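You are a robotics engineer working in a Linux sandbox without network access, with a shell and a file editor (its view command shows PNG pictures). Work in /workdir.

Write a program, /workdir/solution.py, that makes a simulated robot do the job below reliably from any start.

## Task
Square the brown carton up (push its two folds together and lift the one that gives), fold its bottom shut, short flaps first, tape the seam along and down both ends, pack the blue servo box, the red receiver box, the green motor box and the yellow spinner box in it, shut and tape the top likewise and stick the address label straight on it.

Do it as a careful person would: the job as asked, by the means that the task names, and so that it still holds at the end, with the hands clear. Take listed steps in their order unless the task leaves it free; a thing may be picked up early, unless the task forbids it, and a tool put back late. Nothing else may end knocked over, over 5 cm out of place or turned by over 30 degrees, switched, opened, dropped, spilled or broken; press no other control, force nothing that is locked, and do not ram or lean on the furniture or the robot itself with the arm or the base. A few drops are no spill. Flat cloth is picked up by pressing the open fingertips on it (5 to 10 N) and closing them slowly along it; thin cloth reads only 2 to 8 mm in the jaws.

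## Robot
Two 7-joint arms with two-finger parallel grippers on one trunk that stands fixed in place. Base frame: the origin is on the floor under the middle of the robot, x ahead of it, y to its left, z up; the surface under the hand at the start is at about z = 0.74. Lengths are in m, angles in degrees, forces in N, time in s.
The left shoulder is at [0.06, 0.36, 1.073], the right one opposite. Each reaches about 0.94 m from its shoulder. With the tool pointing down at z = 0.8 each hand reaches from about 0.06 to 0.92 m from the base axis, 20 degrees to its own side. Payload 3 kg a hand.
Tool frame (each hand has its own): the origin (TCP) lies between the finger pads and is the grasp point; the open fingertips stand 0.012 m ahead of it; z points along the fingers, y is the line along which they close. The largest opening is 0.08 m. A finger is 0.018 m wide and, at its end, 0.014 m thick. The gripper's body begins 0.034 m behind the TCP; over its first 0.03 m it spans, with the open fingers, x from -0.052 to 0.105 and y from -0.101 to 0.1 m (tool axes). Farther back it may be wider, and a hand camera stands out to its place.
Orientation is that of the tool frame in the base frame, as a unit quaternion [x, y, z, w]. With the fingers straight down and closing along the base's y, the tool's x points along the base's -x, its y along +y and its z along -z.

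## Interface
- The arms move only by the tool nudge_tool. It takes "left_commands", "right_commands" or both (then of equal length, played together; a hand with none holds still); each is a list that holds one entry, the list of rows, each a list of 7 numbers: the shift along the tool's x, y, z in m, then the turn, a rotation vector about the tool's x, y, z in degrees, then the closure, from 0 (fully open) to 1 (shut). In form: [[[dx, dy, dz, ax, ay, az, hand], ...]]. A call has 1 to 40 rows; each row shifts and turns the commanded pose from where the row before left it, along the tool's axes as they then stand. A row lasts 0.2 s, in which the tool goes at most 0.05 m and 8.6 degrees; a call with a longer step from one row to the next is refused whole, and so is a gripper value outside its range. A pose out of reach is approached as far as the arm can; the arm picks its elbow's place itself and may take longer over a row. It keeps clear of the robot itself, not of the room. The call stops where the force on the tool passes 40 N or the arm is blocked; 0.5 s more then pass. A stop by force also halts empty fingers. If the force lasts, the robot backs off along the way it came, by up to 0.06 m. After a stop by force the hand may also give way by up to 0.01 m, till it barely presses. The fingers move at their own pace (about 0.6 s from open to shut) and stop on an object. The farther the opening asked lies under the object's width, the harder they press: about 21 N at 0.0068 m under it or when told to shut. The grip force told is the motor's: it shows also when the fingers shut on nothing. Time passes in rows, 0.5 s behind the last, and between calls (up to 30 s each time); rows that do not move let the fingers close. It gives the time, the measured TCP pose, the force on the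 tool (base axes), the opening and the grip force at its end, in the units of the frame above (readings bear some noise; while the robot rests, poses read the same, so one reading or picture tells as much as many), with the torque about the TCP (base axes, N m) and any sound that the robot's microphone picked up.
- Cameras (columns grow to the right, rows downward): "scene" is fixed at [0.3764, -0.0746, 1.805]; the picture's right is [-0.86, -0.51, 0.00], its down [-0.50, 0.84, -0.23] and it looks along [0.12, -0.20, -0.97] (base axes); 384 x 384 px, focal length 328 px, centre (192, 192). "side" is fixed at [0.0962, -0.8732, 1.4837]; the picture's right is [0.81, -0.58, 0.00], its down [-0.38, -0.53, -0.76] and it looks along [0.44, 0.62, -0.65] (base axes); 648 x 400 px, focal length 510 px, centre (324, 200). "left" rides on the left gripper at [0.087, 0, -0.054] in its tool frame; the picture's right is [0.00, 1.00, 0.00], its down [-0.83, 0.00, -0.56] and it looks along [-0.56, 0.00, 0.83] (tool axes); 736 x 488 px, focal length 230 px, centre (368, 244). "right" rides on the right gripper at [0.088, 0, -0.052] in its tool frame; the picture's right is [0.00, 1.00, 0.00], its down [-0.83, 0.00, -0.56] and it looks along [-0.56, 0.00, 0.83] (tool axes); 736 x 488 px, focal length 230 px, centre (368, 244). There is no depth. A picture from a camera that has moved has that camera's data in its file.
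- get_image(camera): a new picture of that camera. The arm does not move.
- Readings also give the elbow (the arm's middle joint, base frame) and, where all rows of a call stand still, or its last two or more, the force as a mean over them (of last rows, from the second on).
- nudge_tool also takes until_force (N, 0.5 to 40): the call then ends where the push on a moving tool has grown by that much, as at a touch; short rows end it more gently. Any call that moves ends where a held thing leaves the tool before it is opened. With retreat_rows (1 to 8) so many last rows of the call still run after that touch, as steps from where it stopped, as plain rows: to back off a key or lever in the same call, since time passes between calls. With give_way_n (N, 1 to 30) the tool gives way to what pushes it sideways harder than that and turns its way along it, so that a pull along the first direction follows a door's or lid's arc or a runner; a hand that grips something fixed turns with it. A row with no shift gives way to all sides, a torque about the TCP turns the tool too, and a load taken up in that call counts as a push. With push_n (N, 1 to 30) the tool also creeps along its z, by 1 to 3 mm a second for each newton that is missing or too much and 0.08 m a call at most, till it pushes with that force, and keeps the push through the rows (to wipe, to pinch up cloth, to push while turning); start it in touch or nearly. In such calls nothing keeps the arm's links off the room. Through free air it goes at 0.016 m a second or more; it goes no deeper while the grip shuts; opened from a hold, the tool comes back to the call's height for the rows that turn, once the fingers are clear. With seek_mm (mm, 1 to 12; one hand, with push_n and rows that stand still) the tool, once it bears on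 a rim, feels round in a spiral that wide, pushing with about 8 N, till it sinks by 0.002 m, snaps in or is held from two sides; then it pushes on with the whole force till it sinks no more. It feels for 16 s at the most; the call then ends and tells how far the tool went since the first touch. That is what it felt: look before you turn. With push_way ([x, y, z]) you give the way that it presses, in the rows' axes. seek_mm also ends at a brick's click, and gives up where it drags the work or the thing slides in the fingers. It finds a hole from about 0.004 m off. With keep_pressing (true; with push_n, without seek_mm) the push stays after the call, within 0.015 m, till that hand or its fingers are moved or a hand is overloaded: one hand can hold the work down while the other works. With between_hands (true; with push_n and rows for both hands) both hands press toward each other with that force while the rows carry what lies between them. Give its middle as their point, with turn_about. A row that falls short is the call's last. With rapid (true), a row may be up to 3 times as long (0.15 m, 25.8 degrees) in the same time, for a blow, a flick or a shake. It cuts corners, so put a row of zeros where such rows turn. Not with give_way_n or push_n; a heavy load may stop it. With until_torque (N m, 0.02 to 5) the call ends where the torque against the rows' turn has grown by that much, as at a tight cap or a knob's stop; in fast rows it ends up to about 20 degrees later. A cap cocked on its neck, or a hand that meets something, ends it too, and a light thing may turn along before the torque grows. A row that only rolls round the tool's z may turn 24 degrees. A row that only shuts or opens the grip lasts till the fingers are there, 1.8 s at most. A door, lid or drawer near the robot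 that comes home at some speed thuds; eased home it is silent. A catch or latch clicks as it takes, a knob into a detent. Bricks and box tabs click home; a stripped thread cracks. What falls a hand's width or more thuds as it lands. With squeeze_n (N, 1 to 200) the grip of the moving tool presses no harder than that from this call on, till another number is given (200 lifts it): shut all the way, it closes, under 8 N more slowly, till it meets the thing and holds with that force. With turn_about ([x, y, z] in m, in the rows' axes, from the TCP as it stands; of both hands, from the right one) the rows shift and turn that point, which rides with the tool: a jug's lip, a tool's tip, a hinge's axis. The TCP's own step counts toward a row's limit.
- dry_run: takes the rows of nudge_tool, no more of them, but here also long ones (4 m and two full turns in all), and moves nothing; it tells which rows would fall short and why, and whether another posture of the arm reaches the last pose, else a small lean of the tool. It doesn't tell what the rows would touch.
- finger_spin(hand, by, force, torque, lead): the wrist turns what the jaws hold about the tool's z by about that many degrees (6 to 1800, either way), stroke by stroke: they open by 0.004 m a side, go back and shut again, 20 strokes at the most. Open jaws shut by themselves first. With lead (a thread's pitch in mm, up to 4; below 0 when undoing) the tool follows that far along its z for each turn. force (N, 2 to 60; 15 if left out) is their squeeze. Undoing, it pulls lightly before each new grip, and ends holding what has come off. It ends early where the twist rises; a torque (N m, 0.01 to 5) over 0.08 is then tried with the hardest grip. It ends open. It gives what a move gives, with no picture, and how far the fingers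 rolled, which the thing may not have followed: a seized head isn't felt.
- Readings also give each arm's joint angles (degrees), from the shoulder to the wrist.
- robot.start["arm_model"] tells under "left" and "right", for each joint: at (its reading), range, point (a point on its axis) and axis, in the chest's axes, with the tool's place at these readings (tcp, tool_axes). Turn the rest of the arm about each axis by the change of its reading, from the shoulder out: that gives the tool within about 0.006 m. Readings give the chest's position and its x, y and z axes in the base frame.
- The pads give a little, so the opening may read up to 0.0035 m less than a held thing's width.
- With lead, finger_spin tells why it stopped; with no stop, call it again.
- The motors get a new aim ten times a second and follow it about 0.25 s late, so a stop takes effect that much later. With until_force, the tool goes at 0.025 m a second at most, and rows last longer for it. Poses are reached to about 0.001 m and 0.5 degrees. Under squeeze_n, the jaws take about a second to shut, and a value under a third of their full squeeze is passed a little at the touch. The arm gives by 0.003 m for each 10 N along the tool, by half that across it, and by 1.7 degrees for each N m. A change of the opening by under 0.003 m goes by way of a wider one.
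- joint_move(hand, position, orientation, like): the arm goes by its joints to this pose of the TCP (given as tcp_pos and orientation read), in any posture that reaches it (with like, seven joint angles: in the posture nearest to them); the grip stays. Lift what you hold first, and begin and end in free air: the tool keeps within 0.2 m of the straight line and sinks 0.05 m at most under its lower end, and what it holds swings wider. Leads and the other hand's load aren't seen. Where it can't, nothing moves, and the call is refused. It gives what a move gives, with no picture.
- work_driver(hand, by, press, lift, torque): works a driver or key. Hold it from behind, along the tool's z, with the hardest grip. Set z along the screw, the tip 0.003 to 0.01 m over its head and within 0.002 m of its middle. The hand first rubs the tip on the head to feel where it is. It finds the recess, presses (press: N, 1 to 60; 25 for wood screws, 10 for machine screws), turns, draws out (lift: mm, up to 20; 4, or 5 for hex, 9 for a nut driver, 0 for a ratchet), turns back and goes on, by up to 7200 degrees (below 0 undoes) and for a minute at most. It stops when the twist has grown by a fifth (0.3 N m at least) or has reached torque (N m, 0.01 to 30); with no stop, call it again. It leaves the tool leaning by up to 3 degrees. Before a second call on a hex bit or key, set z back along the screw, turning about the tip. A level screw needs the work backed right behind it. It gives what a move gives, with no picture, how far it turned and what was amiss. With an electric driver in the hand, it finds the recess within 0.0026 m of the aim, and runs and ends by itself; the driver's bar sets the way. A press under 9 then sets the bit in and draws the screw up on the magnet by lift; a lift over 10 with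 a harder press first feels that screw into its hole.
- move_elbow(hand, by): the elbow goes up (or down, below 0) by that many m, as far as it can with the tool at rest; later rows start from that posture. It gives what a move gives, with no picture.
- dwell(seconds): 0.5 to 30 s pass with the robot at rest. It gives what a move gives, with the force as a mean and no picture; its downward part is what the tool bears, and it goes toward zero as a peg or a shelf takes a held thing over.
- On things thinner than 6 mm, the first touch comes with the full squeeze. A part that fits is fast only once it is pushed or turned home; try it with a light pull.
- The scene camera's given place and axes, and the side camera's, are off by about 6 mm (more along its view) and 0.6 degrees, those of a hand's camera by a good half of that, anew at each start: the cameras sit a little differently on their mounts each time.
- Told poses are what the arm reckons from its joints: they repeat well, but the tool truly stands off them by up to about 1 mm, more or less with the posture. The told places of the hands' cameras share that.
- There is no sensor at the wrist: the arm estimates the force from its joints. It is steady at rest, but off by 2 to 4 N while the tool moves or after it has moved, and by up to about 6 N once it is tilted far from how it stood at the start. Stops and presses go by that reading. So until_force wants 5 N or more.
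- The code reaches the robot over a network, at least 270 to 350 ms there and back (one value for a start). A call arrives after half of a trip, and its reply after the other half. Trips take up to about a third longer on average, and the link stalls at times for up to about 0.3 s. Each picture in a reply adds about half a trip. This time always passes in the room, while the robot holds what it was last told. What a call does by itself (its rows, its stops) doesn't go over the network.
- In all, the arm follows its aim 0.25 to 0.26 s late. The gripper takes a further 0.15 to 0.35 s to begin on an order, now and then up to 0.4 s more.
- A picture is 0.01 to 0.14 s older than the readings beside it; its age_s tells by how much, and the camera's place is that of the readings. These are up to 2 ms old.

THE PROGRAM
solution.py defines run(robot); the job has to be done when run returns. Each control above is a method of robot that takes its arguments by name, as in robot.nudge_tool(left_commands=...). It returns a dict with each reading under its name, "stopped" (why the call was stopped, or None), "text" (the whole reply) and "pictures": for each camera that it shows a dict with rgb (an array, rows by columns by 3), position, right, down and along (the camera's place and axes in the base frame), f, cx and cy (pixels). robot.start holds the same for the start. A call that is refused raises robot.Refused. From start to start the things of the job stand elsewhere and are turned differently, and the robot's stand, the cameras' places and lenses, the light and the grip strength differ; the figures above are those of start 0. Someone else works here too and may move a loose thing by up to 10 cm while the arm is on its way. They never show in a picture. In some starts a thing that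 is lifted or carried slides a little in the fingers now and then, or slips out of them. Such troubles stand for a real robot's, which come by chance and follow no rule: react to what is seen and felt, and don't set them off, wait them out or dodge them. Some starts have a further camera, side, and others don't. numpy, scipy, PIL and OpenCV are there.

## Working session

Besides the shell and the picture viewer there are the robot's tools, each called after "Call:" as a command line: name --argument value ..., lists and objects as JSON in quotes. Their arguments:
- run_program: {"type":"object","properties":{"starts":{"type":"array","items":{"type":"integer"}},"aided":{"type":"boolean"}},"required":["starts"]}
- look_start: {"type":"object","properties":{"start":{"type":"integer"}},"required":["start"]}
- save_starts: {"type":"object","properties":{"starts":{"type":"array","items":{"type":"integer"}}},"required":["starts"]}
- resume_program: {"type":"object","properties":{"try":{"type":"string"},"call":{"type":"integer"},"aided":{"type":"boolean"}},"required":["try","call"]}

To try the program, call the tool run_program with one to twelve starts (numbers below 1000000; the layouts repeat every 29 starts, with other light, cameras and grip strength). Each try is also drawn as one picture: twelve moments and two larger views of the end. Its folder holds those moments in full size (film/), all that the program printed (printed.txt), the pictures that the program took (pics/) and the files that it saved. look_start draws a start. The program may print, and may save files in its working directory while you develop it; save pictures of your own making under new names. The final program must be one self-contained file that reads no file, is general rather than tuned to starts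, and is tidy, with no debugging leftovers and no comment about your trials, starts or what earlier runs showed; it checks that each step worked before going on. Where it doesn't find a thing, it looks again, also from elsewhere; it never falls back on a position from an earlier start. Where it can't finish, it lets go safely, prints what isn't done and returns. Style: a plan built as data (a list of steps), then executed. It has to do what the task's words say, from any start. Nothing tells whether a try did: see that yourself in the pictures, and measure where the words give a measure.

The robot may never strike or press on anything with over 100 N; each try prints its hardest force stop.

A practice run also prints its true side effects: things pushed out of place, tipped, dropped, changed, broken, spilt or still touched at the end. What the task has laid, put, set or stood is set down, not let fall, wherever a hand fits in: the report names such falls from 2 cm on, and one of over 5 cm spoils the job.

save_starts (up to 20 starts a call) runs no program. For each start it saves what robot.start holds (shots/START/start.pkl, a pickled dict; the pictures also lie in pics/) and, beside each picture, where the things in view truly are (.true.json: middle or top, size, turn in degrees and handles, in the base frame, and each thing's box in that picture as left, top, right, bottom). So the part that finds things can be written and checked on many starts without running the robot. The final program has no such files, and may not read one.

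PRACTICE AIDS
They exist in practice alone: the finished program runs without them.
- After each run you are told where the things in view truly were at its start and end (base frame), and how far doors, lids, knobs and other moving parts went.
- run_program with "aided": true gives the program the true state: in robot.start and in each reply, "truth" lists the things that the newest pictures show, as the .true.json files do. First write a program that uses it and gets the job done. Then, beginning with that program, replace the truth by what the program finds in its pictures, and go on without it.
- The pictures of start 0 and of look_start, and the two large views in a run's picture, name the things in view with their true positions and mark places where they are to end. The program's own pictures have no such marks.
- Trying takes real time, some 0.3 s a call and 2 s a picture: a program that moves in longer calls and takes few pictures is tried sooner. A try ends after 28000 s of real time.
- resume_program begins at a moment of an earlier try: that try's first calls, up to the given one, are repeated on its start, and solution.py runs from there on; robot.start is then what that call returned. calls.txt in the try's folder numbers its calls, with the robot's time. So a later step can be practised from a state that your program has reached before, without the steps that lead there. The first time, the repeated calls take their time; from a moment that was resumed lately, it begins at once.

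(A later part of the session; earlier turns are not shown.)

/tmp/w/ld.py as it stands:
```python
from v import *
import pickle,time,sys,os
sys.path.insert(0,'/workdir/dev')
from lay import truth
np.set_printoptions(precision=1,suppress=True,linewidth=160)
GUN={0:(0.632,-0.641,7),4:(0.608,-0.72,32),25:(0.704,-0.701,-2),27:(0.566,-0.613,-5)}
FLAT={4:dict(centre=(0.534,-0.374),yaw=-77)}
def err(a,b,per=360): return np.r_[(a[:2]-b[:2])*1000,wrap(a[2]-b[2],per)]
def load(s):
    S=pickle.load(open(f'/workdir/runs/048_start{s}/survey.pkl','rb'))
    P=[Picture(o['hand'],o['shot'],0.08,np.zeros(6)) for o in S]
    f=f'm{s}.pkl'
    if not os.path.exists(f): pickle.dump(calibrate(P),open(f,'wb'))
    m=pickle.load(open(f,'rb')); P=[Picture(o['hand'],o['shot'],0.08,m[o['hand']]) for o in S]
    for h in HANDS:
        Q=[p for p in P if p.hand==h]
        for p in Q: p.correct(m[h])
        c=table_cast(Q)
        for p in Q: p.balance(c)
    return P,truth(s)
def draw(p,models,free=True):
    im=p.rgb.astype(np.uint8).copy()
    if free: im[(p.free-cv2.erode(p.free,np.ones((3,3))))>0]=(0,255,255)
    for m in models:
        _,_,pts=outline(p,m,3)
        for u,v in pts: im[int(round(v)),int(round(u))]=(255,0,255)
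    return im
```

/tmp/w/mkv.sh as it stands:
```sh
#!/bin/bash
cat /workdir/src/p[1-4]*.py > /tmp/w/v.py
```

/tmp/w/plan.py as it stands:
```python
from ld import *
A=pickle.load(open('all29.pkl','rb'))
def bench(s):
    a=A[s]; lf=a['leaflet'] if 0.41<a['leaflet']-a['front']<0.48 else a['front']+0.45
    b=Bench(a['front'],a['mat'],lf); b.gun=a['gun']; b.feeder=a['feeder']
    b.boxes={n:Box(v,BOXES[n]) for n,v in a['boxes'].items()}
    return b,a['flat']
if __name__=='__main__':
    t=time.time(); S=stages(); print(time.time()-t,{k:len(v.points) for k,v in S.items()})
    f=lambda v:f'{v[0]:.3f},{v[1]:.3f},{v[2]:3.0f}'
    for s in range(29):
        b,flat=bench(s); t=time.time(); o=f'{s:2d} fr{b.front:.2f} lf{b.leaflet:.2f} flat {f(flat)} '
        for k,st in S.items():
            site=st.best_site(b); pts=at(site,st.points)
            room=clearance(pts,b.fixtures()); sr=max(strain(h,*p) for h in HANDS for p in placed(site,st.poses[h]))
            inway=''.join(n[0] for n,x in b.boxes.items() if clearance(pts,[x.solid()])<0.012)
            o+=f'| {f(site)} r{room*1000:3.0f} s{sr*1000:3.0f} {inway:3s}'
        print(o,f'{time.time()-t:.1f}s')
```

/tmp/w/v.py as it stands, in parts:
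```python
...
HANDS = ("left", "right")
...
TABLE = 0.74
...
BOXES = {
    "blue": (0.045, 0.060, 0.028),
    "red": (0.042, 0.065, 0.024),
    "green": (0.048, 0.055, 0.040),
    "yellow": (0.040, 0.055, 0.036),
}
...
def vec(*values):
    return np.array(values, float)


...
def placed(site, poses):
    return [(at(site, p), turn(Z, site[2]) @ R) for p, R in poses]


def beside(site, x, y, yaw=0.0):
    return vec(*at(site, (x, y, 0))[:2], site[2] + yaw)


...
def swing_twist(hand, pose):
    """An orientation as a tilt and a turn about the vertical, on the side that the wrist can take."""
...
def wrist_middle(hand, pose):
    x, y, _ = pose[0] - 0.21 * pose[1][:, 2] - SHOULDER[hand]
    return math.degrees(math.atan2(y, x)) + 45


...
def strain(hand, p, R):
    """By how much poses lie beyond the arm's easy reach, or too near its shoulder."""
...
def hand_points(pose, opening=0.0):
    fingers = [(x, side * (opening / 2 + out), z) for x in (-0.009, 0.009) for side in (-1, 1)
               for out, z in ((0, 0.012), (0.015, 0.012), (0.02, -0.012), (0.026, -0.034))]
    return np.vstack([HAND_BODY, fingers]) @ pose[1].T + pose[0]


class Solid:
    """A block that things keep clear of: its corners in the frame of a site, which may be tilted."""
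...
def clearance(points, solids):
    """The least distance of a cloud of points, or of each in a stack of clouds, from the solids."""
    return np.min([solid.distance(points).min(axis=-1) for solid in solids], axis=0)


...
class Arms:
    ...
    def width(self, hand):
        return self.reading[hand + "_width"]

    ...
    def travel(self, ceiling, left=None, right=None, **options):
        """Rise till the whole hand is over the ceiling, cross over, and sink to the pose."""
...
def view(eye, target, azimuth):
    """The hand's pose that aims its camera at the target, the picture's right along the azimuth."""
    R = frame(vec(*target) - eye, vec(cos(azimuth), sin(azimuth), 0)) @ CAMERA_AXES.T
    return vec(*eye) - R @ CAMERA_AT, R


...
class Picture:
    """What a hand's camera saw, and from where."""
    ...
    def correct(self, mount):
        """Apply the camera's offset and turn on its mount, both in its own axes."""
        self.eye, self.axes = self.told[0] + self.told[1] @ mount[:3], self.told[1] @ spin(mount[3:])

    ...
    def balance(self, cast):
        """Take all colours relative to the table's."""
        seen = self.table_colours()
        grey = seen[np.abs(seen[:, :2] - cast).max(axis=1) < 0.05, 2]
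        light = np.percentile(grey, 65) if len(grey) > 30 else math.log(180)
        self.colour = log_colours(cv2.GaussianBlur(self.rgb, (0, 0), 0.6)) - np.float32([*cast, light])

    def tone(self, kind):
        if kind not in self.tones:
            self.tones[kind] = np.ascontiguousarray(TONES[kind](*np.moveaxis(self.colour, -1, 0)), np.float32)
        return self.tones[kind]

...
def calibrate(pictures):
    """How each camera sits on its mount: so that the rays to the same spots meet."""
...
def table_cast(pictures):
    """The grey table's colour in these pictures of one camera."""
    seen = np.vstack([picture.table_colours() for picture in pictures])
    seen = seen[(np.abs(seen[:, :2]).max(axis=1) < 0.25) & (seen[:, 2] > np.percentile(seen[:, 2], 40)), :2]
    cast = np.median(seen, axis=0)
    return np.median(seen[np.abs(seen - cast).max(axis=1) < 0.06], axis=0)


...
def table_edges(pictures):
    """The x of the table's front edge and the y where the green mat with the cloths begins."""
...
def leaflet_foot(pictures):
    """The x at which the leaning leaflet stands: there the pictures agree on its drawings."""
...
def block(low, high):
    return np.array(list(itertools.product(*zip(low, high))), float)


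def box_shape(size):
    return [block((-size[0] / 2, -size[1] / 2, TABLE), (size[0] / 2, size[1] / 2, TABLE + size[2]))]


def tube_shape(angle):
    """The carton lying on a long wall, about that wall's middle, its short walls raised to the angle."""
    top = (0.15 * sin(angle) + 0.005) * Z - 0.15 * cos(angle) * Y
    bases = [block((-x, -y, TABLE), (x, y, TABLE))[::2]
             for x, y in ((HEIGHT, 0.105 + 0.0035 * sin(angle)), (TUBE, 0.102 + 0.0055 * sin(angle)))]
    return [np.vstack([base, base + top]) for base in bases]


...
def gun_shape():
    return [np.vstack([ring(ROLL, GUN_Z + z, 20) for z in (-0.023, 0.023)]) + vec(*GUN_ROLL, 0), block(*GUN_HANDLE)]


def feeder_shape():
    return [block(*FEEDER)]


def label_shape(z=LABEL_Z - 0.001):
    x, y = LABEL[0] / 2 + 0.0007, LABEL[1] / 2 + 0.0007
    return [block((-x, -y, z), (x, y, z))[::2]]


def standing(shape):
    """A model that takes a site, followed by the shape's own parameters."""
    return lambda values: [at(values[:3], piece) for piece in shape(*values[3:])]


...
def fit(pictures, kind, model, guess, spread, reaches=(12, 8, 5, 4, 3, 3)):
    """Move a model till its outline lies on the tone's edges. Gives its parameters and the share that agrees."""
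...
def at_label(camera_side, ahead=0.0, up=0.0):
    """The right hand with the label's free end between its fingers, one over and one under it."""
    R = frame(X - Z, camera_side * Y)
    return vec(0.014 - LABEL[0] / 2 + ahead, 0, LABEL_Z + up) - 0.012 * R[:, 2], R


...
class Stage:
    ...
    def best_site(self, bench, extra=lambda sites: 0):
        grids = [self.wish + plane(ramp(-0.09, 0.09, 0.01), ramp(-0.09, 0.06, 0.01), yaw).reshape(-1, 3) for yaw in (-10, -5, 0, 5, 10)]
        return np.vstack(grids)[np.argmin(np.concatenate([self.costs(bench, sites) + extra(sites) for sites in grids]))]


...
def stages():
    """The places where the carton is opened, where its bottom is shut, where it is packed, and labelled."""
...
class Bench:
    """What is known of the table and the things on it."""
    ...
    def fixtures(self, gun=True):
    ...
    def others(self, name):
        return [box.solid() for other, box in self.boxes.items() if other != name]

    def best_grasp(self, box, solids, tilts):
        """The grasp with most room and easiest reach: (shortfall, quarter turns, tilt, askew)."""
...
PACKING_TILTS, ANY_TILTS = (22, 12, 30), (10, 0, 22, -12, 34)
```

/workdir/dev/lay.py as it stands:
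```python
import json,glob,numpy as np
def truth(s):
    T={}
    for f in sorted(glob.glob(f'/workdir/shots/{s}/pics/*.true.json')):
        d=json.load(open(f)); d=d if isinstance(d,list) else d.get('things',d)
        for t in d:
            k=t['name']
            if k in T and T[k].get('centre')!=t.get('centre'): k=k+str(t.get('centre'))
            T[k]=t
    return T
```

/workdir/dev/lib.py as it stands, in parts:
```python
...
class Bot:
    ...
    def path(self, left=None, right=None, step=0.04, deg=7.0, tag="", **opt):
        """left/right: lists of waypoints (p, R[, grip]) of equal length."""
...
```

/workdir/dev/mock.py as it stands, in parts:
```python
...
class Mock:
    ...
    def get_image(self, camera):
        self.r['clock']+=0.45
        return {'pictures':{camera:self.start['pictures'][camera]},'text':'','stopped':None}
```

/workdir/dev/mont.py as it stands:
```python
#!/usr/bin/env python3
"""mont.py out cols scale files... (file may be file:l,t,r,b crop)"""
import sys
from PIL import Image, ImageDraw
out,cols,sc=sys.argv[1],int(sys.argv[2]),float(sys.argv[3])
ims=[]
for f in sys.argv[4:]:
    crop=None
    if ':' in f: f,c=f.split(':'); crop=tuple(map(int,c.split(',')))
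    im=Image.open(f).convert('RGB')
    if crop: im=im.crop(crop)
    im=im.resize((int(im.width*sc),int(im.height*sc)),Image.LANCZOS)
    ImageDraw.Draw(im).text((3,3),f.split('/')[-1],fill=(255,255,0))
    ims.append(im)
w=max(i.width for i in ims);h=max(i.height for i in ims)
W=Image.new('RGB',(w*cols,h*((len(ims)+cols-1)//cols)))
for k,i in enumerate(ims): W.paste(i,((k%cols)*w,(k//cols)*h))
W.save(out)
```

```bash
cd /workdir/dev; for f in e20 e23 e24; do echo "#### $f"; cat $f.py; done; grep -n "def true_carton" -A14 lib.py; grep -n "def now" -A8 lib.py;  grep -n "def tell" -A14 lib.py; cat /tmp/w/sv.py | head -60
```

```text
#### e20

def run(robot):
    b = Bot(robot)
    c=vec(0.575,-0.3355,0.792); t0=turn(Z,9)@X; a0=np.cross(Z,t0)
    top=c[2]+0.0505+0.002
    Rh=turn(Z,9-40)@turn(Y,-30)@DOWN
    Ph=vec(*(c-t0*0.055)[:2],top)
    def hold(up): return tip(Ph+Z*up,-Z,Rh)+(0.0,)
    M=turn(Z,10); roller=vec(0.587,-0.66,0.769)+M@vec(0.1415,-0.0505,0)
    pg,Rg=gun_tool(roller,M)
    travel(b,0.3,right=(vec(0.5,-0.6,1.0),Rg))
    travel(b,0,left=hold(0.085)[:2]); b.path(left=[hold(0.01),hold(-0.005)],step=0.008); tell(b); joints(b)
    b.path(right=[(pg+Z*0.08,Rg,0.3),(pg,Rg,0.3),(pg,Rg,1)],step=0.025)
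    b.path(right=[(pg+Z*0.03,Rg,1)],step=0.006)
    b.path(right=[(pg+Z*0.25,Rg,1)],step=0.03); joints(b)
    c=vec(c[0],c[1],0.792+0.0527); t=-t0; H=0.1085; r=0.012; a=np.cross(t,Z)
    def G(s,z,al): return gun_tool(c+t*s+Z*z,gun_axes(t,al))
    def g(seq,**k):
        ok=b.path(right=[G(*s) for s in seq],**k); return ok
    g([(-H-0.05,0.12,100)],step=0.03,deg=5)
    g([(-H-0.03,-0.055,112)],step=0.02,deg=5); joints(b); b.look('side')
    g([(-H-r-0.004,-0.055,112),(-H-r+0.009,-0.055,112)],step=0.003)
    g([(-H-r+0.009,-0.03,112)],step=0.006)
    g([(-H-r+0.009,-0.003,112)],step=0.006)
    g([(-H-r+0.009,0.004,112),(-H-r+0.009,0.008,110),(-H+0.002,0.009,100)],step=0.003)
    g([(-H+0.07,0.009,85)],step=0.006,deg=3); tell(b)
    R2=turn(t,50)@frame(-Z,x=a)
    def side(up,out=0): return tip(c+a*(0.058+out)+Z*up,-Z,R2)+(1,)
    p,R=b.cmd['left']
    b.path(left=[(p+Z*0.02,R),(p+Z*0.04+a*0.08,R),side(0.03,0.03),side(0.01),side(0.003),side(-0.004)],step=0.02); tell(b)
    g([(0.04,0.009,80),(H-0.03,0.008,70),(H,0.008,60)],step=0.008,deg=3)
    g([(H+r+0.003,0.008,55),(H+r+0.003,-0.004,20)],step=0.004,deg=4); joints(b)
    g([(H+r-0.005,-0.006,20)],step=0.003)
    g([(H+r-0.005,-0.03,20)],step=0.006)
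    g([(H+r-0.005,-0.055,20)],step=0.006); joints(b); tell(b); b.look('side')
    g([(H+r+0.004,-0.057,25),(H+r+0.006,-0.057,55)],step=0.004,deg=3)
    g([(H+r+0.05,-0.057,55)],step=0.006)
    g([(H+r+0.06,0.05,62)],step=0.02)
    p,R=b.cmd['left']
    b.path(left=[(p+Z*0.03+a*0.02,R),(p+Z*0.15+a*0.15,R)],step=0.02); tell(b)
    b.path(right=[(vec(0.42,-0.55,1.15),None),(pg+Z*0.25,Rg),(pg+Z*0.02,Rg)],step=0.03)
    b.path(right=[(pg,Rg),(pg,Rg,0.3),(pg+Z*0.15,Rg)],step=0.006)
    travel(b,left=(vec(0.35,0.35,1.1),DOWN))
    travel(b,right=view(vec(0.68,-0.45,0.95),vec(0.907,-0.434,0.873),-Y)); b.look('right')
    L=vec(0.70,-0.144,0.80)
    travel(b,right=view(L+vec(-0.03,0,0.16),L+X*0.03,-Y)); b.look('right')
    travel(b,right=(vec(0.5,-0.5,1.1),DOWN))
    travel(b,left=view(L+vec(-0.04,0.14,0.06),L,X)); b.look('left')
    b.look('side'); tell(b,'',b.truth,1)
#### e23

def run(robot):
    b = Bot(robot)
    be=45; z=vec(math.cos(math.radians(be)),0,-math.sin(math.radians(be)))
    R=frame(z,x=Y)
    P=vec(0.686+0.014,-0.144,0.815)-0.012*z
    pl,Rl=b.cmd['left']; pr,Rr=b.cmd['right']
    b.path(left=[(pl+vec(0,0.08,0.12),None,1)],right=[(pr+vec(0,-0.05,0.15),None,1)])
    assert b.path(left=[(vec(0.5,-0.05,1.08),DOWN)],right=[(vec(0.55,-0.5,1.08),DOWN)])
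    assert travel(b,0,left=view(vec(0.70,0.2,0.89),vec(0.70,-0.144,0.83),X))
    assert travel(b,0.6,high=1.08,right=(P+vec(-0.04,0.03,0.15),R)); joints(b)
    assert b.path(right=[(P+vec(-0.03,0,0.02),R),(P+vec(-0.025,0,0),R)],step=0.02); joints(b); b.look('right')
    assert b.path(right=[(P,R)],step=0.005); b.look('right')
    assert b.path(right=[(P,R,1),(P,R,1)]); b.look('right'); b.look('side')
    assert b.path(right=[(P+vec(-0.003,0,0.02),R)],step=0.004); b.look('right')
    assert b.path(right=[(P+vec(-0.01,0,0.1),R)],step=0.008); b.look('left'); b.look('right'); b.look('side')
    print([t for t in b.truth if 'label' in t['name']])
#### e24

def run(robot):
    b = Bot(robot)
    c=vec(0.5695,-0.304,0.9187); t=-turn(Z,3)@X; a=np.cross(t,Z)
    def lab(T=None): print('    ',[(x['centre'],x['yaw'],x['tilt'],x['foot_top_z']) for x in (T or b.last['truth']) if x['name']=='address label'])
    be=math.radians(35); R=frame(t*math.cos(be)-Z*math.sin(be),x=-a)
    end=c-a*0.03+t*0.045
    at=lambda deg,r=0.1136:(end+r*(-t*math.cos(math.radians(deg))+Z*math.sin(math.radians(deg))),R)
    assert b.path(left=[(vec(0.55,0.15,1.1),None)],right=[(b.cmd['right'][0]+Z*0.15,None)])
    p=at(47)[0]+Z*0.04
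    like=[0,40,0,90,0,110,-90]
    b.last=robot.joint_move(hand='right',position=list(p),orientation=list(Rot.from_matrix(R).as_quat()),like=like); b.sync('right'); b.note(); joints(b); lab()
    assert travel(b,0,high=1.05,left=view(c+vec(0,0.3,0.08),c+Z*0.02,X)); b.look('left'); lab(b.truth)
    assert b.path(right=[at(47)],step=0.005); lab()
    assert b.path(right=[at(d) for d in (42,36,30)],step=0.005); b.look('left'); lab(b.truth)
    assert b.path(right=[at(d) for d in (24,18,12,10)],step=0.005); b.look('left'); b.look('right'); lab(b.truth)
    b.path(right=[(None,None,0.85)]*3); b.look('left'); b.look('right'); lab(b.truth)
    p=b.cmd['right'][0]
    b.path(right=[(p-t*0.03,R)],step=0.003); b.look('left'); b.look('right'); lab(b.truth)
    b.path(right=[(p-t*0.05+Z*0.05,R)],step=0.006); b.look('left'); b.look('side'); lab(b.truth)
269:def true_carton(b, look=None):
270-    """centre, length direction (truth)."""
271-    if look:
272-        b.look(look); T = b.truth
273-    else:
274-        T = b.last['truth']
275-    f = thing(T, 'brown carton')
276-    bk = thing(T, 'brown carton back wall')
277-    t = turn(Z, f['yaw']) @ X
278-    if bk:
279-        return (np.array(f['centre']) + bk['centre']) / 2, t
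280-    ins = thing(T, 'brown carton inside')
281-    a = np.cross(Z, t); a = a * np.sign(a @ (np.array(ins['top']) - f['centre']))
282-    return np.array(f['centre']) + a * 0.0768, t
283-
236:def now(b, name):
237-    t = thing(b.last.get("truth"), "brown carton " + name)
238-    return None if t is None else t["now"]
239-
240-
241-def tip(point, n, R):
242-    """TCP pose at which the shut fingertips just touch, at point, a face that they push along n."""
243-    m = np.abs(R.T @ n)
244-    return point - 0.012 * R[:, 2] - n * (0.008 * m[0] + 0.014 * m[1]), R
188:def tell(b, tag="", truth=None, gun=False):
189-    T = truth if truth is not None else b.last.get("truth")
190-    if not T:
191-        return
192-    if isinstance(T, dict):
193-        T = T.get("things", list(T.values()))
194-    s = "   T " + tag + ": "
195-    for t in sorted(T, key=lambda t: t["name"]):
196-        n = t["name"]
197-        if n == "brown carton":
198-            s += f"C{t['centre']} y{t['yaw']:.0f} t{t['tilt']} "
199-        elif n.startswith("brown carton") and "now" in t:
200-            w = n.split()[2:]
201-            s += "".join(x[0].upper() if i == 0 else x[0] for i, x in enumerate(w[:2])) + f"={t['now']:.0f} "
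202-        elif "gun" in n or "tape" in n:
from v import *
import pickle,time,sys
sys.path.insert(0,'/workdir/dev')
from lay import truth
np.set_printoptions(precision=1,suppress=True)
GUN={0:(0.632,-0.641,7),4:(0.608,-0.72,32),25:(0.704,-0.701,-2),27:(0.566,-0.613,-5)}
FLAT={4:dict(centre=(0.534,-0.374),yaw=-77)}
def err(a,b,per=360): return np.r_[(a[:2]-b[:2])*1000,wrap(a[2]-b[2],per)]
def draw(p,models):
    im=p.rgb.astype(np.uint8).copy()
    for m in models:
        _,_,pts=outline(p,m,3)
        for u,v in pts: im[int(round(v)),int(round(u))]=(255,0,255)
    return im
ims=[]
for s in (0,4,25,27):
    S=pickle.load(open(f'/workdir/runs/048_start{s}/survey.pkl','rb')); T=truth(s)
    P=[Picture(o['hand'],o['shot'],o['pose'],0.08) for o in S]
    m=calibrate(P); t0=time.time()
    for h in HANDS:
        c=table_cast([p for p in P if p.hand==h])
        for p in P:
            if p.hand==h: p.balance(c)
    front,mat=table_edges(P); print(s,'front',round(front,3),'mat',round(mat,3),'leaflet',round(leaflet_foot(P),3),round(time.time()-t0,1))
    reg=(front,front+0.5,-0.8,mat); M=[]
    sp=(0.02,0.02,10)
    g=search(P,'card',flat_shape(),np.arange(-90,90,6),reg)[0]
    t=T.get('brown carton') or FLAT[s]; tr=beside((*t['centre'][:2],t['yaw']+90),0,-0.075)
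    v,q=fit(P,'card',standing(flat_shape),g,sp); print('  flat',err(g,tr),err(v,tr),round(q,2),[err(fit([p],'card',standing(flat_shape),v,sp)[0],tr) for p in P[1::2]],round(time.time()-t0,1)); M.append(standing(flat_shape)(v))
    g=search(P,'gun',gun_shape(),np.arange(-180,180,8),(front,front+0.6,-0.95,-0.3))[0]; tr=beside(GUN[s],0.1415,-0.0505)
    v,q=fit(P[1::2],'gun',standing(gun_shape),g,sp); print('  gun',err(g,tr),err(v,tr),round(q,2),round(time.time()-t0,1)); M.append(standing(gun_shape)(v))
    t=T['address label']; tr=vec(*t['centre'][:2],t['yaw']+90)
    g=search(P,'dark',feeder_shape(),np.arange(-45,45,6),(front+0.1,front+0.55,-0.5,mat))[0]
    v,q=fit(P,'dark',standing(feeder_shape),g,sp); w,r=fit(P[::2],'paper',standing(label_shape),v,(0.004,0.004,2),(4,3,3)); print('  feeder',err(g,tr),err(v,tr),round(q,2),'label',err(w,tr),round(r,2),round(time.time()-t0,1)); M+=[standing(feeder_shape)(v),standing(label_shape)(w)]
    for n,d in BOXES.items():
        t=[v for k,v in T.items() if k.startswith(n) and k.endswith('box')][0]; tr=vec(*t['centre'][:2],t['yaw'])
        gs=search(P,n,box_shape(d),np.arange(0,180,15),(front,front+0.5,-0.55,mat-0.02),2); mod=standing(lambda:box_shape(d))
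        R=[fit(P,n,mod,g+(0,0,a),(0.02,0.02,30),(6,4,3,3)) for g in gs for a in (0,90)]
        v,q=max(R,key=lambda r:r[1]); print('  ',n,err(gs[0],tr,180),err(v,tr,180),[round(r[1],2) for r in R],round(time.time()-t0,1)); M.append(mod(v))
    ims.append(np.hstack([draw(P[4],M),draw(P[5],M)]))
cv2.imwrite('/tmp/a.png',np.vstack(ims[1:])[...,::-1])
```

```bash
cd /workdir; ls runs | tail -8; ls runs/048_start0; head -20 runs/048_start0/calls.txt; python3 - <<'E'
import sys; sys.path.insert(0,'/workdir/dev')
from lay import truth
T=truth(10)
for k,t in T.items():
    if 'sock' in k: continue
    print({a:b for a,b in t.items() if a not in('box',)})
E
```

```text
047_start26
047_start27
047_start3
047_start4
048_start0
048_start25
048_start27
048_start4
calls.txt
film
film.png
pics
printed.txt
solution.py
survey.pkl
1 3.1 s nudge_tool
2 3.4 s get_image
3 3.9 s get_image
4 7.3 s nudge_tool
5 7.7 s get_image
6 8.1 s get_image
7 11.5 s nudge_tool
8 11.8 s get_image
9 12.3 s get_image
10 15.7 s nudge_tool
11 16.0 s get_image
12 16.5 s get_image
{'name': 'brown carton', 'centre': [0.538, -0.269, 0.742], 'size': [0.21, 0.101, 0.004], 'yaw': -90.0, 'tilt': 0, 'foot_top_z': [0.74, 0.743]}
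{'name': 'blue servo box', 'centre': [0.733, -0.023, 0.754], 'size': [0.045, 0.06, 0.028], 'yaw': -156.0, 'tilt': 0, 'foot_top_z': [0.74, 0.768]}
{'name': 'brown carton inside', 'top': [0.494, -0.269, 0.818], 'size': [0.198, 0.138], 'yaw': -90.0}
{'name': 'red receiver box', 'centre': [0.469, -0.076, 0.752], 'size': [0.042, 0.065, 0.024], 'yaw': -161.0, 'tilt': 0, 'foot_top_z': [0.74, 0.764]}
{'name': 'green motor box', 'centre': [0.393, -0.022, 0.76], 'size': [0.048, 0.055, 0.04], 'yaw': -1.0, 'tilt': 0, 'foot_top_z': [0.74, 0.78]}
{'name': 'yellow spinner box', 'centre': [0.595, -0.012, 0.758], 'size': [0.04, 0.055, 0.036], 'yaw': 171.0, 'tilt': 0, 'foot_top_z': [0.74, 0.776]}
{'name': 'address label', 'centre': [0.743, -0.144, 0.815], 'size': [0.076, 0.114, 0.0], 'yaw': -90.0, 'tilt': 0, 'foot_top_z': [0.814, 0.816]}
{'name': 'brown carton back bottom flap', 'centre': [0.449, -0.419, 0.751], 'handles': [[0.42, -0.453, 0.751]], 'moves': 'turns', 'axis': [0.0, -1.0, 0.0], 'pivot': [0.488, -0.419, 0.751], 'now': 0.0, 'shut_open': [90.0, 0.0]}
{'name': 'brown carton back wall', 'centre': [0.538, -0.419, 0.751], 'moves': 'turns', 'axis': [-1.0, 0.0, 0.0], 'pivot': [0.538, -0.524, 0.749], 'now': 178.0, 'shut_open': [90.0, 0.0]}
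{'name': 'brown carton back top flap', 'centre': [0.627, -0.419, 0.751], 'handles': [[0.657, -0.419, 0.751]], 'moves': 'turns', 'axis': [0.0, 1.0, 0.0], 'pivot': [0.589, -0.419, 0.751], 'now': 0.0, 'shut_open': [90.0, 0.0]}
{'name': 'red tape gun', 'centre': [0.582, -0.66, 0.769], 'size': [0.307, 0.125, 0.058], 'yaw': 10.0, 'tilt': 0, 'foot_top_z': [0.74, 0.798], 'handles': [[0.493, -0.693, 0.769]]}
{'name': 'brown carton front bottom flap', 'centre': [0.449, -0.269, 0.742], 'handles': [[0.419, -0.235, 0.742]], 'moves': 'turns', 'axis': [0.0, 1.0, 0.0], 'pivot': [0.487, -0.269, 0.742], 'now': 0.0, 'shut_open': [90.0, 0.0]}
{'name': 'brown carton left bottom flap', 'centre': [0.453, -0.239, 0.748], 'handles': [[0.423, -0.263, 0.749]], 'moves': 'turns', 'axis': [0.0, -1.0, 0.03], 'pivot': [0.491, -0.239, 0.748], 'now': 0.0, 'shut_open': [90.0, 0.0]}
{'name': 'brown carton left wall', 'centre': [0.538, -0.239, 0.748], 'moves': 'turns', 'axis': [-1.0, 0.0, 0.0], 'pivot': [0.538, -0.314, 0.749], 'now': 2.0, 'shut_open': [90.0, 0.0]}
```

```bash
cd /tmp/w; cat > plan2.py <<'E'
from plan import *
S=stages()
f=lambda v:f'{v[0]:.3f},{v[1]:.3f},{v[2]:3.0f}'
for s in range(29):
    b,flat=bench(s); site=S['top up'].best_site(b)
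    carton=Solid(site,(-0.109,-0.079,TABLE),(0.109,0.079,0.846)); o=f'{s:2d} feeder {f(b.feeder)} '
    for side in (1,-1):
        ps=placed(b.feeder,[at_label(side,a,0.008) for a in (0,-0.025)])
        pts=np.vstack([hand_points(p,0.03) for p in ps])
        tw=swing_twist('right',ps[0])[1]-wrist_middle('right',ps[0])
        o+=f'| side {side} carton {clearance(pts,[carton])*1000:4.0f} strain {strain("right",*ps[0])*1000:4.0f} twist {tw:4.0f} '
    cs=[Solid(site,*p[[0,-1]]) for p in [block((-0.16,-0.15,TABLE),(0.15,0.15,0.9))]]
    o+='|'
    for n,x in b.boxes.items():
        g=b.best_grasp(x,b.fixtures()+cs+b.others(n),PACKING_TILTS); g2=b.best_grasp(x,b.fixtures()+b.others(n),ANY_TILTS)
        o+=f' {n[0]}{g[0]*1000:.0f}/{g2[0]*1000:.0f}'
    print(o)
E
python3 plan2.py
```

```text
 0 feeder 0.740,-0.131, 21 | side 1 carton   10 strain -209 twist -132 | side -1 carton   10 strain -209 twist   48 | b0/0 r0/0 g15/0 y0/0
 1 feeder 0.743,-0.144,  0 | side 1 carton   38 strain -206 twist -159 | side -1 carton   10 strain -206 twist   21 | b0/0 r0/0 g0/0 y0/0
 2 feeder 0.737,-0.165, -3 | side 1 carton   22 strain -216 twist -161 | side -1 carton   10 strain -216 twist   19 | b0/0 r51/0 g35/0 y0/0
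 3 feeder 0.764,-0.154,-14 | side 1 carton   61 strain -177 twist -176 | side -1 carton   27 strain -177 twist    4 | b28/0 r0/0 g65/0 y27/0
 4 feeder 0.767,-0.169, -2 | side 1 carton   18 strain -191 twist -158 | side -1 carton   10 strain -191 twist   22 | b10/0 r56/0 g74/0 y12/0
 5 feeder 0.884,-0.134, 20 | side 1 carton   13 strain  -78 twist -129 | side -1 carton   13 strain  -78 twist   51 | b0/0 r0/0 g0/0 y0/0
 6 feeder 0.781,-0.125,-14 | side 1 carton   84 strain -151 twist -177 | side -1 carton   38 strain -151 twist    3 | b0/0 r0/0 g0/0 y11/0
 7 feeder 0.829,-0.089,  7 | side 1 carton   83 strain -113 twist -151 | side -1 carton   46 strain -113 twist   29 | b2/0 r0/0 g0/0 y1/0
 8 feeder 0.764,-0.192,  5 | side 1 carton   -2 strain -202 twist -147 | side -1 carton   -2 strain -202 twist   33 | b47/0 r46/0 g0/0 y0/0
 9 feeder 0.803,-0.074, -3 | side 1 carton  116 strain -124 twist -167 | side -1 carton   62 strain -124 twist   13 | b0/0 r0/0 g4/0 y7/0
10 feeder 0.743,-0.144,  0 | side 1 carton   38 strain -206 twist -159 | side -1 carton   10 strain -206 twist   21 | b0/0 r0/0 g0/0 y0/0
11 feeder 0.804,-0.139,-10 | side 1 carton   65 strain -141 twist -170 | side -1 carton   24 strain -141 twist   10 | b47/0 r51/0 g38/0 y8/0
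12 feeder 0.838,-0.205, 28 | side 1 carton  -17 strain -132 twist -113 | side -1 carton  -17 strain -132 twist   67 | b0/0 r24/0 g52/0 y84/0
13 feeder 0.699,-0.089,-30 | side 1 carton  130 strain -168 twist  156 | side -1 carton   97 strain -168 twist  -24 | b2/0 r0/0 g4/0 y0/0
14 feeder 0.752,-0.133, -2 | side 1 carton   52 strain -193 twist -162 | side -1 carton   13 strain -193 twist   18 | b4/0 r0/0 g0/0 y0/0
15 feeder 0.771,-0.064,-20 | side 1 carton  158 strain -120 twist  170 | side -1 carton  103 strain -120 twist  -10 | b0/0 r0/0 g4/0 y0/0
16 feeder 0.800,-0.074,  3 | side 1 carton  103 strain -132 twist -159 | side -1 carton   50 strain -132 twist   21 | b7/0 r0/0 g0/0 y26/0
17 feeder 0.748,-0.167, 12 | side 1 carton   10 strain -212 twist -140 | side -1 carton   13 strain -212 twist   40 | b47/0 r0/0 g34/0 y0/0
18 feeder 0.752,-0.088,  0 | side 1 carton   93 strain -177 twist -164 | side -1 carton   43 strain -177 twist   16 | b0/0 r0/0 g0/0 y0/0
19 feeder 0.871,-0.133, -2 | side 1 carton   81 strain  -85 twist -158 | side -1 carton   70 strain  -85 twist   22 | b0/0 r0/0 g4/4 y0/0
20 feeder 0.793,-0.144,  0 | side 1 carton   42 strain -161 twist -157 | side -1 carton   21 strain -161 twist   23 | b1/0 r43/0 g0/0 y0/0
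21 feeder 0.756,-0.114,  8 | side 1 carton   51 strain -188 twist -151 | side -1 carton   13 strain -188 twist   29 | b16/0 r0/0 g0/0 y0/0
22 feeder 0.737,-0.141,  4 | side 1 carton   59 strain -212 twist -154 | side -1 carton   47 strain -212 twist   26 | b0/0 r0/0 g0/0 y12/12
23 feeder 0.743,-0.144,  0 | side 1 carton   38 strain -206 twist -159 | side -1 carton   10 strain -206 twist   21 | b12/0 r0/0 g32/0 y34/0
24 feeder 0.761,-0.143,  2 | side 1 carton   35 strain -190 twist -156 | side -1 carton   10 strain -190 twist   24 | b31/0 r0/0 g0/0 y0/0
25 feeder 0.877,-0.129, 18 | side 1 carton   24 strain  -83 twist -132 | side -1 carton   24 strain  -83 twist   48 | b47/0 r0/0 g7/0 y8/8
26 feeder 0.646,-0.114,  5 | side 1 carton   36 strain -178 twist -161 | side -1 carton   10 strain -178 twist   19 | b0/0 r13/0 g30/0 y0/0
27 feeder 0.774,-0.120, -7 | side 1 carton   85 strain -164 twist -169 | side -1 carton   47 strain -164 twist   11 | b15/0 r12/14 g0/0 y0/0
28 feeder 0.843,-0.144,  0 | side 1 carton   59 strain -115 twist -155 | side -1 carton   48 strain -115 twist   25 | b0/0 r0/0 g0/0 y0/0
```

```bash
cd /workdir/src; cat > p5_eyes.py <<'E'


# ---------------------------------------------------------------- finding things

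SURVEY = [
    (view((0.45, 0.02, 1.15), (0.72, -0.06, TABLE), 80), view((0.44, -0.5, 1.15), (0.66, -0.5, TABLE), 90)),
    (view((0.42, 0.08, 1.02), (0.78, -0.2, TABLE), 52), view((0.44, -0.62, 1.02), (0.82, -0.42, TABLE), 118)),
    (view((0.58, 0.06, 1.08), (0.64, 0.01, TABLE), 55), view((0.6, -0.6, 1.08), (0.65, -0.57, TABLE), 125)),
    (view((0.66, 0.13, 1.12), (0.66, -0.17, TABLE), 0), view((0.58, -0.66, 1.12), (0.58, -0.38, TABLE), 180)),
]
SITE_SPREAD = (0.02, 0.02, 20)


class Eyes:
    """The cameras on the hands."""

    def __init__(self, robot, arms):
        self.robot, self.arms = robot, arms
        self.mounts, self.casts = {hand: np.zeros(6) for hand in HANDS}, {}

    def look(self, *hands):
        pictures = [Picture(hand, self.robot.get_image(camera=hand)["pictures"][hand], self.arms.width(hand), self.mounts[hand])
                    for hand in hands]
        for picture in pictures if self.casts else ():
            picture.balance(self.casts[picture.hand])
        return pictures

    def survey(self, ceiling):
        """Pictures of the whole table. The first survey also calibrates the cameras."""
        pictures = []
        self.arms.opening.update(left=0.08, right=0.08)
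        for pair in SURVEY:
            self.arms.travel(ceiling, *pair)
            pictures += self.look(*HANDS)
        if not self.casts:
            self.mounts = calibrate(pictures)
            for picture in pictures:
                picture.correct(self.mounts[picture.hand])
            self.casts = {hand: table_cast([p for p in pictures if p.hand == hand]) for hand in HANDS}
            for picture in pictures:
                picture.balance(self.casts[picture.hand])
        return pictures


def find(pictures, kind, pieces, yaws, region, turns=(0,), count=1, **options):
    """Fits of a rigid shape, the best one first, each as (site, support)."""
    fits = [fit(pictures, kind, standing(lambda: pieces), site + Z * extra, SITE_SPREAD, **options)
            for site in search(pictures, kind, pieces, yaws, region, count) for extra in turns]
    return sorted(fits, key=lambda found: -found[1])


def find_gun(pictures, bench):
    pictures = [picture for picture in pictures if picture.eye[1] < -0.3]
    return find(pictures, "gun", gun_shape(), np.arange(-90, 90, 6), (bench.front + 0.1, bench.front + 0.65, -1.0, -0.4))[0]


def find_feeder(pictures, bench):
    """The site of the label on its feeder."""
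    region, fits = (bench.front + 0.1, bench.front + 0.6, -0.35, bench.mat), []
    for site, support in find(pictures, "dark", feeder_shape(), np.arange(-45, 46, 6), region, (-30, 0, 30)):
        site, more = fit(pictures, "paper", standing(label_shape), site, (0.004, 0.004, 2), (4, 3, 3))
        fits.append((site, (support + more) / 2))
    return max(fits, key=lambda found: found[1])


def find_box(pictures, name, size, region):
    return find(pictures, name, box_shape(size), np.arange(0, 180, 15), region, range(0, 180, 30), 2, reaches=(6, 4, 3, 3))[0]
E
cd /tmp/w; sed -i 's/p\[1-4\]/p[1-5]/' mkv.sh; ./mkv.sh; cat > sv2.py <<'E'
from ld import *
for s in (0,4,25,27):
    P,T=load(s); t0=time.time()
    b=Bench(*table_edges(P),leaflet_foot(P)); print(s,round(b.front,3),round(b.mat,3),round(b.leaflet,3),round(time.time()-t0,1))
    t=T.get('brown carton') or FLAT[s]; tr=vec(*t['centre'][:2],t['yaw']+90)
    v,q=find(P,'card',tube_shape(2),np.arange(-90,90,6),(b.front,b.front+0.5,-0.7,b.mat))[0]; print('  flat',err(v,tr),round(q,2),round(time.time()-t0,1))
    v,q=find_gun(P,b); print('  gun',err(v,beside(GUN[s],0.1415,-0.0505)),round(q,2),round(time.time()-t0,1))
    t=T['address label']; v,q=find_feeder(P,b); print('  feeder',err(v,vec(*t['centre'][:2],t['yaw']+90)),round(q,2),round(time.time()-t0,1))
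    for n,d in BOXES.items():
        t=[v for k,v in T.items() if k.startswith(n) and k.endswith('box')][0]; tr=vec(*t['centre'][:2],t['yaw'])
        v,q=find_box(P,n,d,(b.front,b.front+0.52,-0.5,b.mat-0.02)); print('  ',n,err(v,tr,180),round(q,2),round(time.time()-t0,1))
E
python3 sv2.py
```

```text
0 0.348 0.068 0.828 0.3
  flat [-0.8 -0.8  0.2] 0.75 0.4
  gun [0.2 0.9 0.3] 0.84 0.6
  feeder [-0.9 -0.5  0.4] 0.88 0.8
   blue [-0.3 -1.1  0.4] 0.97 1.1
   red [-0.2 -0.1 -1.3] 0.73 1.3
   green [-0.1 -0.7 -3.6] 0.75 1.7
   yellow [ 0.3 -0.1  1.2] 0.59 1.9
4 0.348 -0.028 0.812 0.3
  flat [-0.4  0.1  0.2] 0.77 0.4
  gun [ 0.6 -3.3 -0.8] 0.76 0.5
  feeder [-0.6  1.6 -0.4] 0.85 0.8
   blue [0.6 1.5 0.5] 0.96 1.0
   red [ 1.3 -0.2 -2.3] 0.73 1.3
   green [0.9 1.  0.7] 0.84 1.5
   yellow [-0.1 -0.1 -4.7] 0.66 1.8
25 0.452 0.076 0.908 0.3
  flat [ 1.  -0.2  0.3] 0.86 0.4
  gun [1.7 0.  0.1] 0.81 0.5
  feeder [ 11.5  39.  -90.2] 0.37 0.7
   blue [ 0.5 -0.1 -0.5] 0.95 1.0
   red [-0.   0.1 -1. ] 0.93 1.2
   green [ 1.3  0.4 -1.1] 0.92 1.5
   yellow [0.7 1.3 2.8] 0.87 1.8
27 0.348 0.07 0.768 0.3
  flat [-0.1  0.7 -0.5] 0.76 0.4
  gun [-0.1  1.2  0.3] 0.77 0.5
  feeder [-1.1  1.4  0.1] 0.93 0.8
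   blue [-0.2  0.4  0.3] 0.99 1.1
   red [-0.2 -1.2  0.1] 0.69 1.3
   green [-0.3  1.8 -0.4] 0.83 1.6
   yellow [ 0.   1.3 -2.7] 0.54 1.8
```

```bash
cd /tmp/w; cat > sv3.py <<'E'
from ld import *
P,T=load(25); b=Bench(*table_edges(P),leaflet_foot(P))
t=T['address label']; tr=vec(*t['centre'][:2],t['yaw']+90)
region=(b.front + 0.1, b.front + 0.6, -0.35, b.mat)
print([err(g,tr) for g in search(P,'dark',feeder_shape(),np.arange(-45,46,6),region,3)])
print([err(g,tr) for g in search(P,'paper',label_shape(),np.arange(-45,46,6),region,3)])
for site,q in find(P,'dark',feeder_shape(),np.arange(-45,46,6),region,(-30,0,30),2): print(err(site,tr),q)
v,q=fit(P,'dark',standing(feeder_shape),tr,SITE_SPREAD); print(err(v,tr),q)
ims=[np.hstack([draw(P[i],[standing(feeder_shape)(tr)]),np.repeat((P[i].tone('dark')*255).astype(np.uint8)[...,None],3,2)]) for i in (0,2)]
cv2.imwrite('/tmp/a.png',np.vstack(ims)[...,::-1])
E
python3 sv3.py
```

```text
[array([-20.,  34., -57.]), array([25., 14., 27.]), array([-35., -11.,  -3.])]
[array([ 5., -1., -3.]), array([  80., -221.,  -63.]), array([50., 14.,  9.])]
[ 1.3  0.8 -0. ] 0.8906882591093117
[1.4 0.7 0.1] 0.8906882591093117
[ 12.9  39.4 -90. ] 0.592
[ -0.6  32.9 -71.2] 0.3944223107569721
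[-13.7  32.4 -28.5] 0.3106060606060606
[18.2  5.5 55.4] 0.2681992337164751
[ 1.3  0.8 -0. ] 0.8906882591093117
```

View /tmp/a.png

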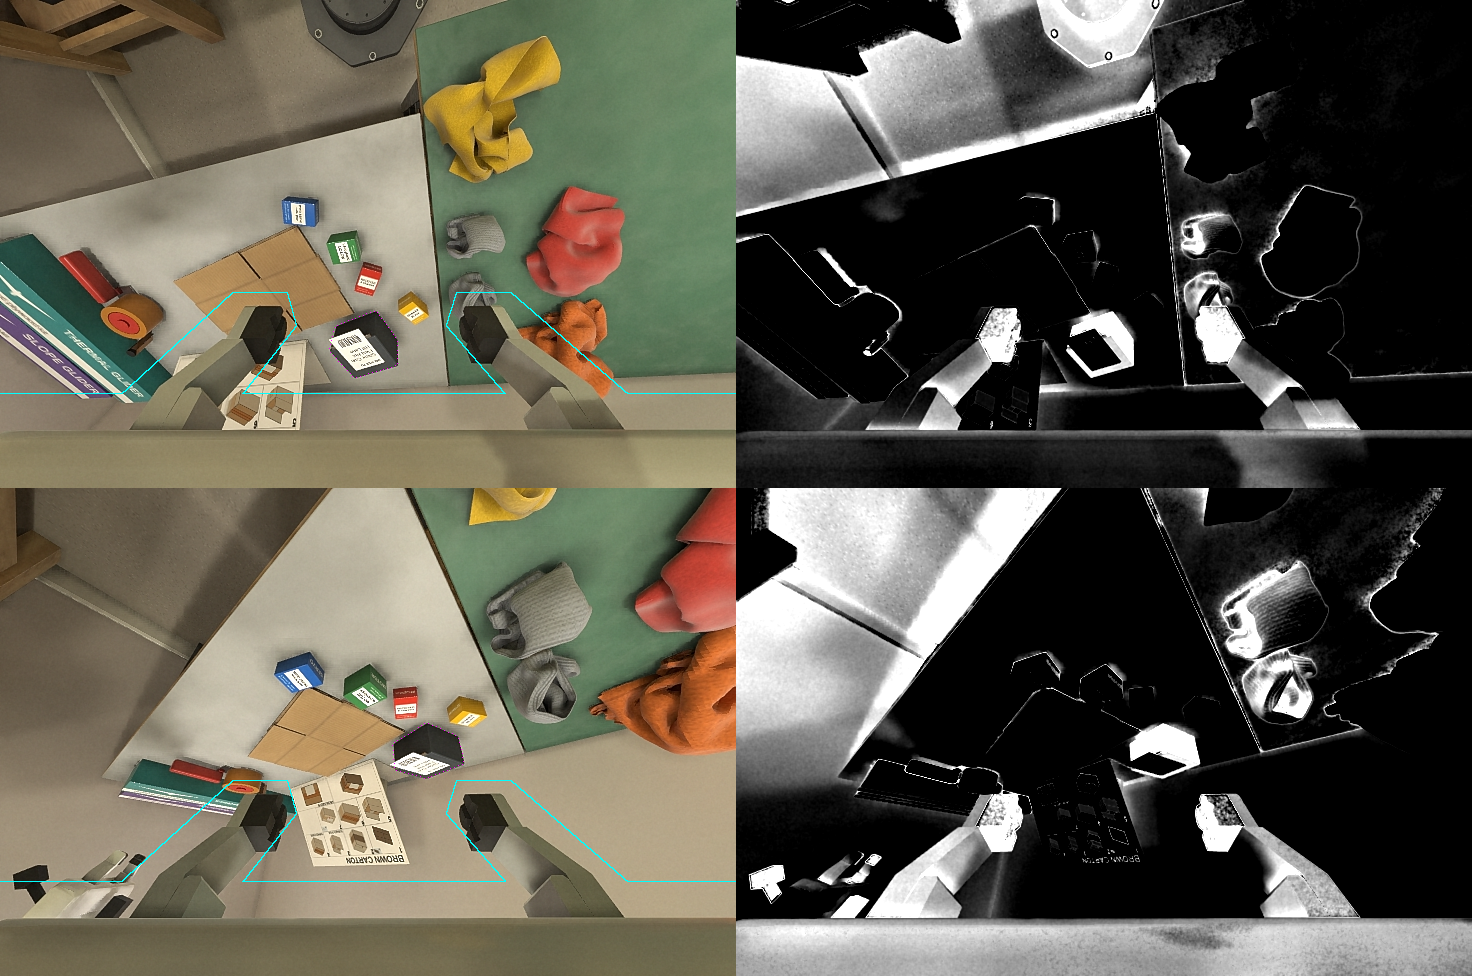

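```bash
cd /tmp/w; python3 - <<'E'
from ld import *
import collections
C=collections.Counter()
for s in range(29):
    for k,t in truth(s).items(): C[t['name']]+=1
print(C)
E
python3 /workdir/dev/mont.py /tmp/a.png 3 0.8 /workdir/shots/{25,4,8,12,17,22}/pics/*right.png
```

```text
Counter({'grey sock': 44, 'blue servo box': 29, 'brown carton inside': 29, 'red receiver box': 29, 'green motor box': 29, 'yellow spinner box': 29, 'address label': 29, 'brown carton back wall': 29, 'brown carton back bottom flap': 29, 'brown carton': 28, 'brown carton left bottom flap': 23, 'brown carton front bottom flap': 21, 'brown carton left wall': 19, 'brown carton back top flap': 18, 'brown carton right bottom flap': 16, 'brown carton right wall': 15, 'yellow polishing cloth': 15, 'label feeder': 9, 'brown carton right top flap': 6, 'red terry cloth': 5, 'brown carton left top flap': 4, 'red tape gun': 3, 'brown carton front top flap': 2})
```

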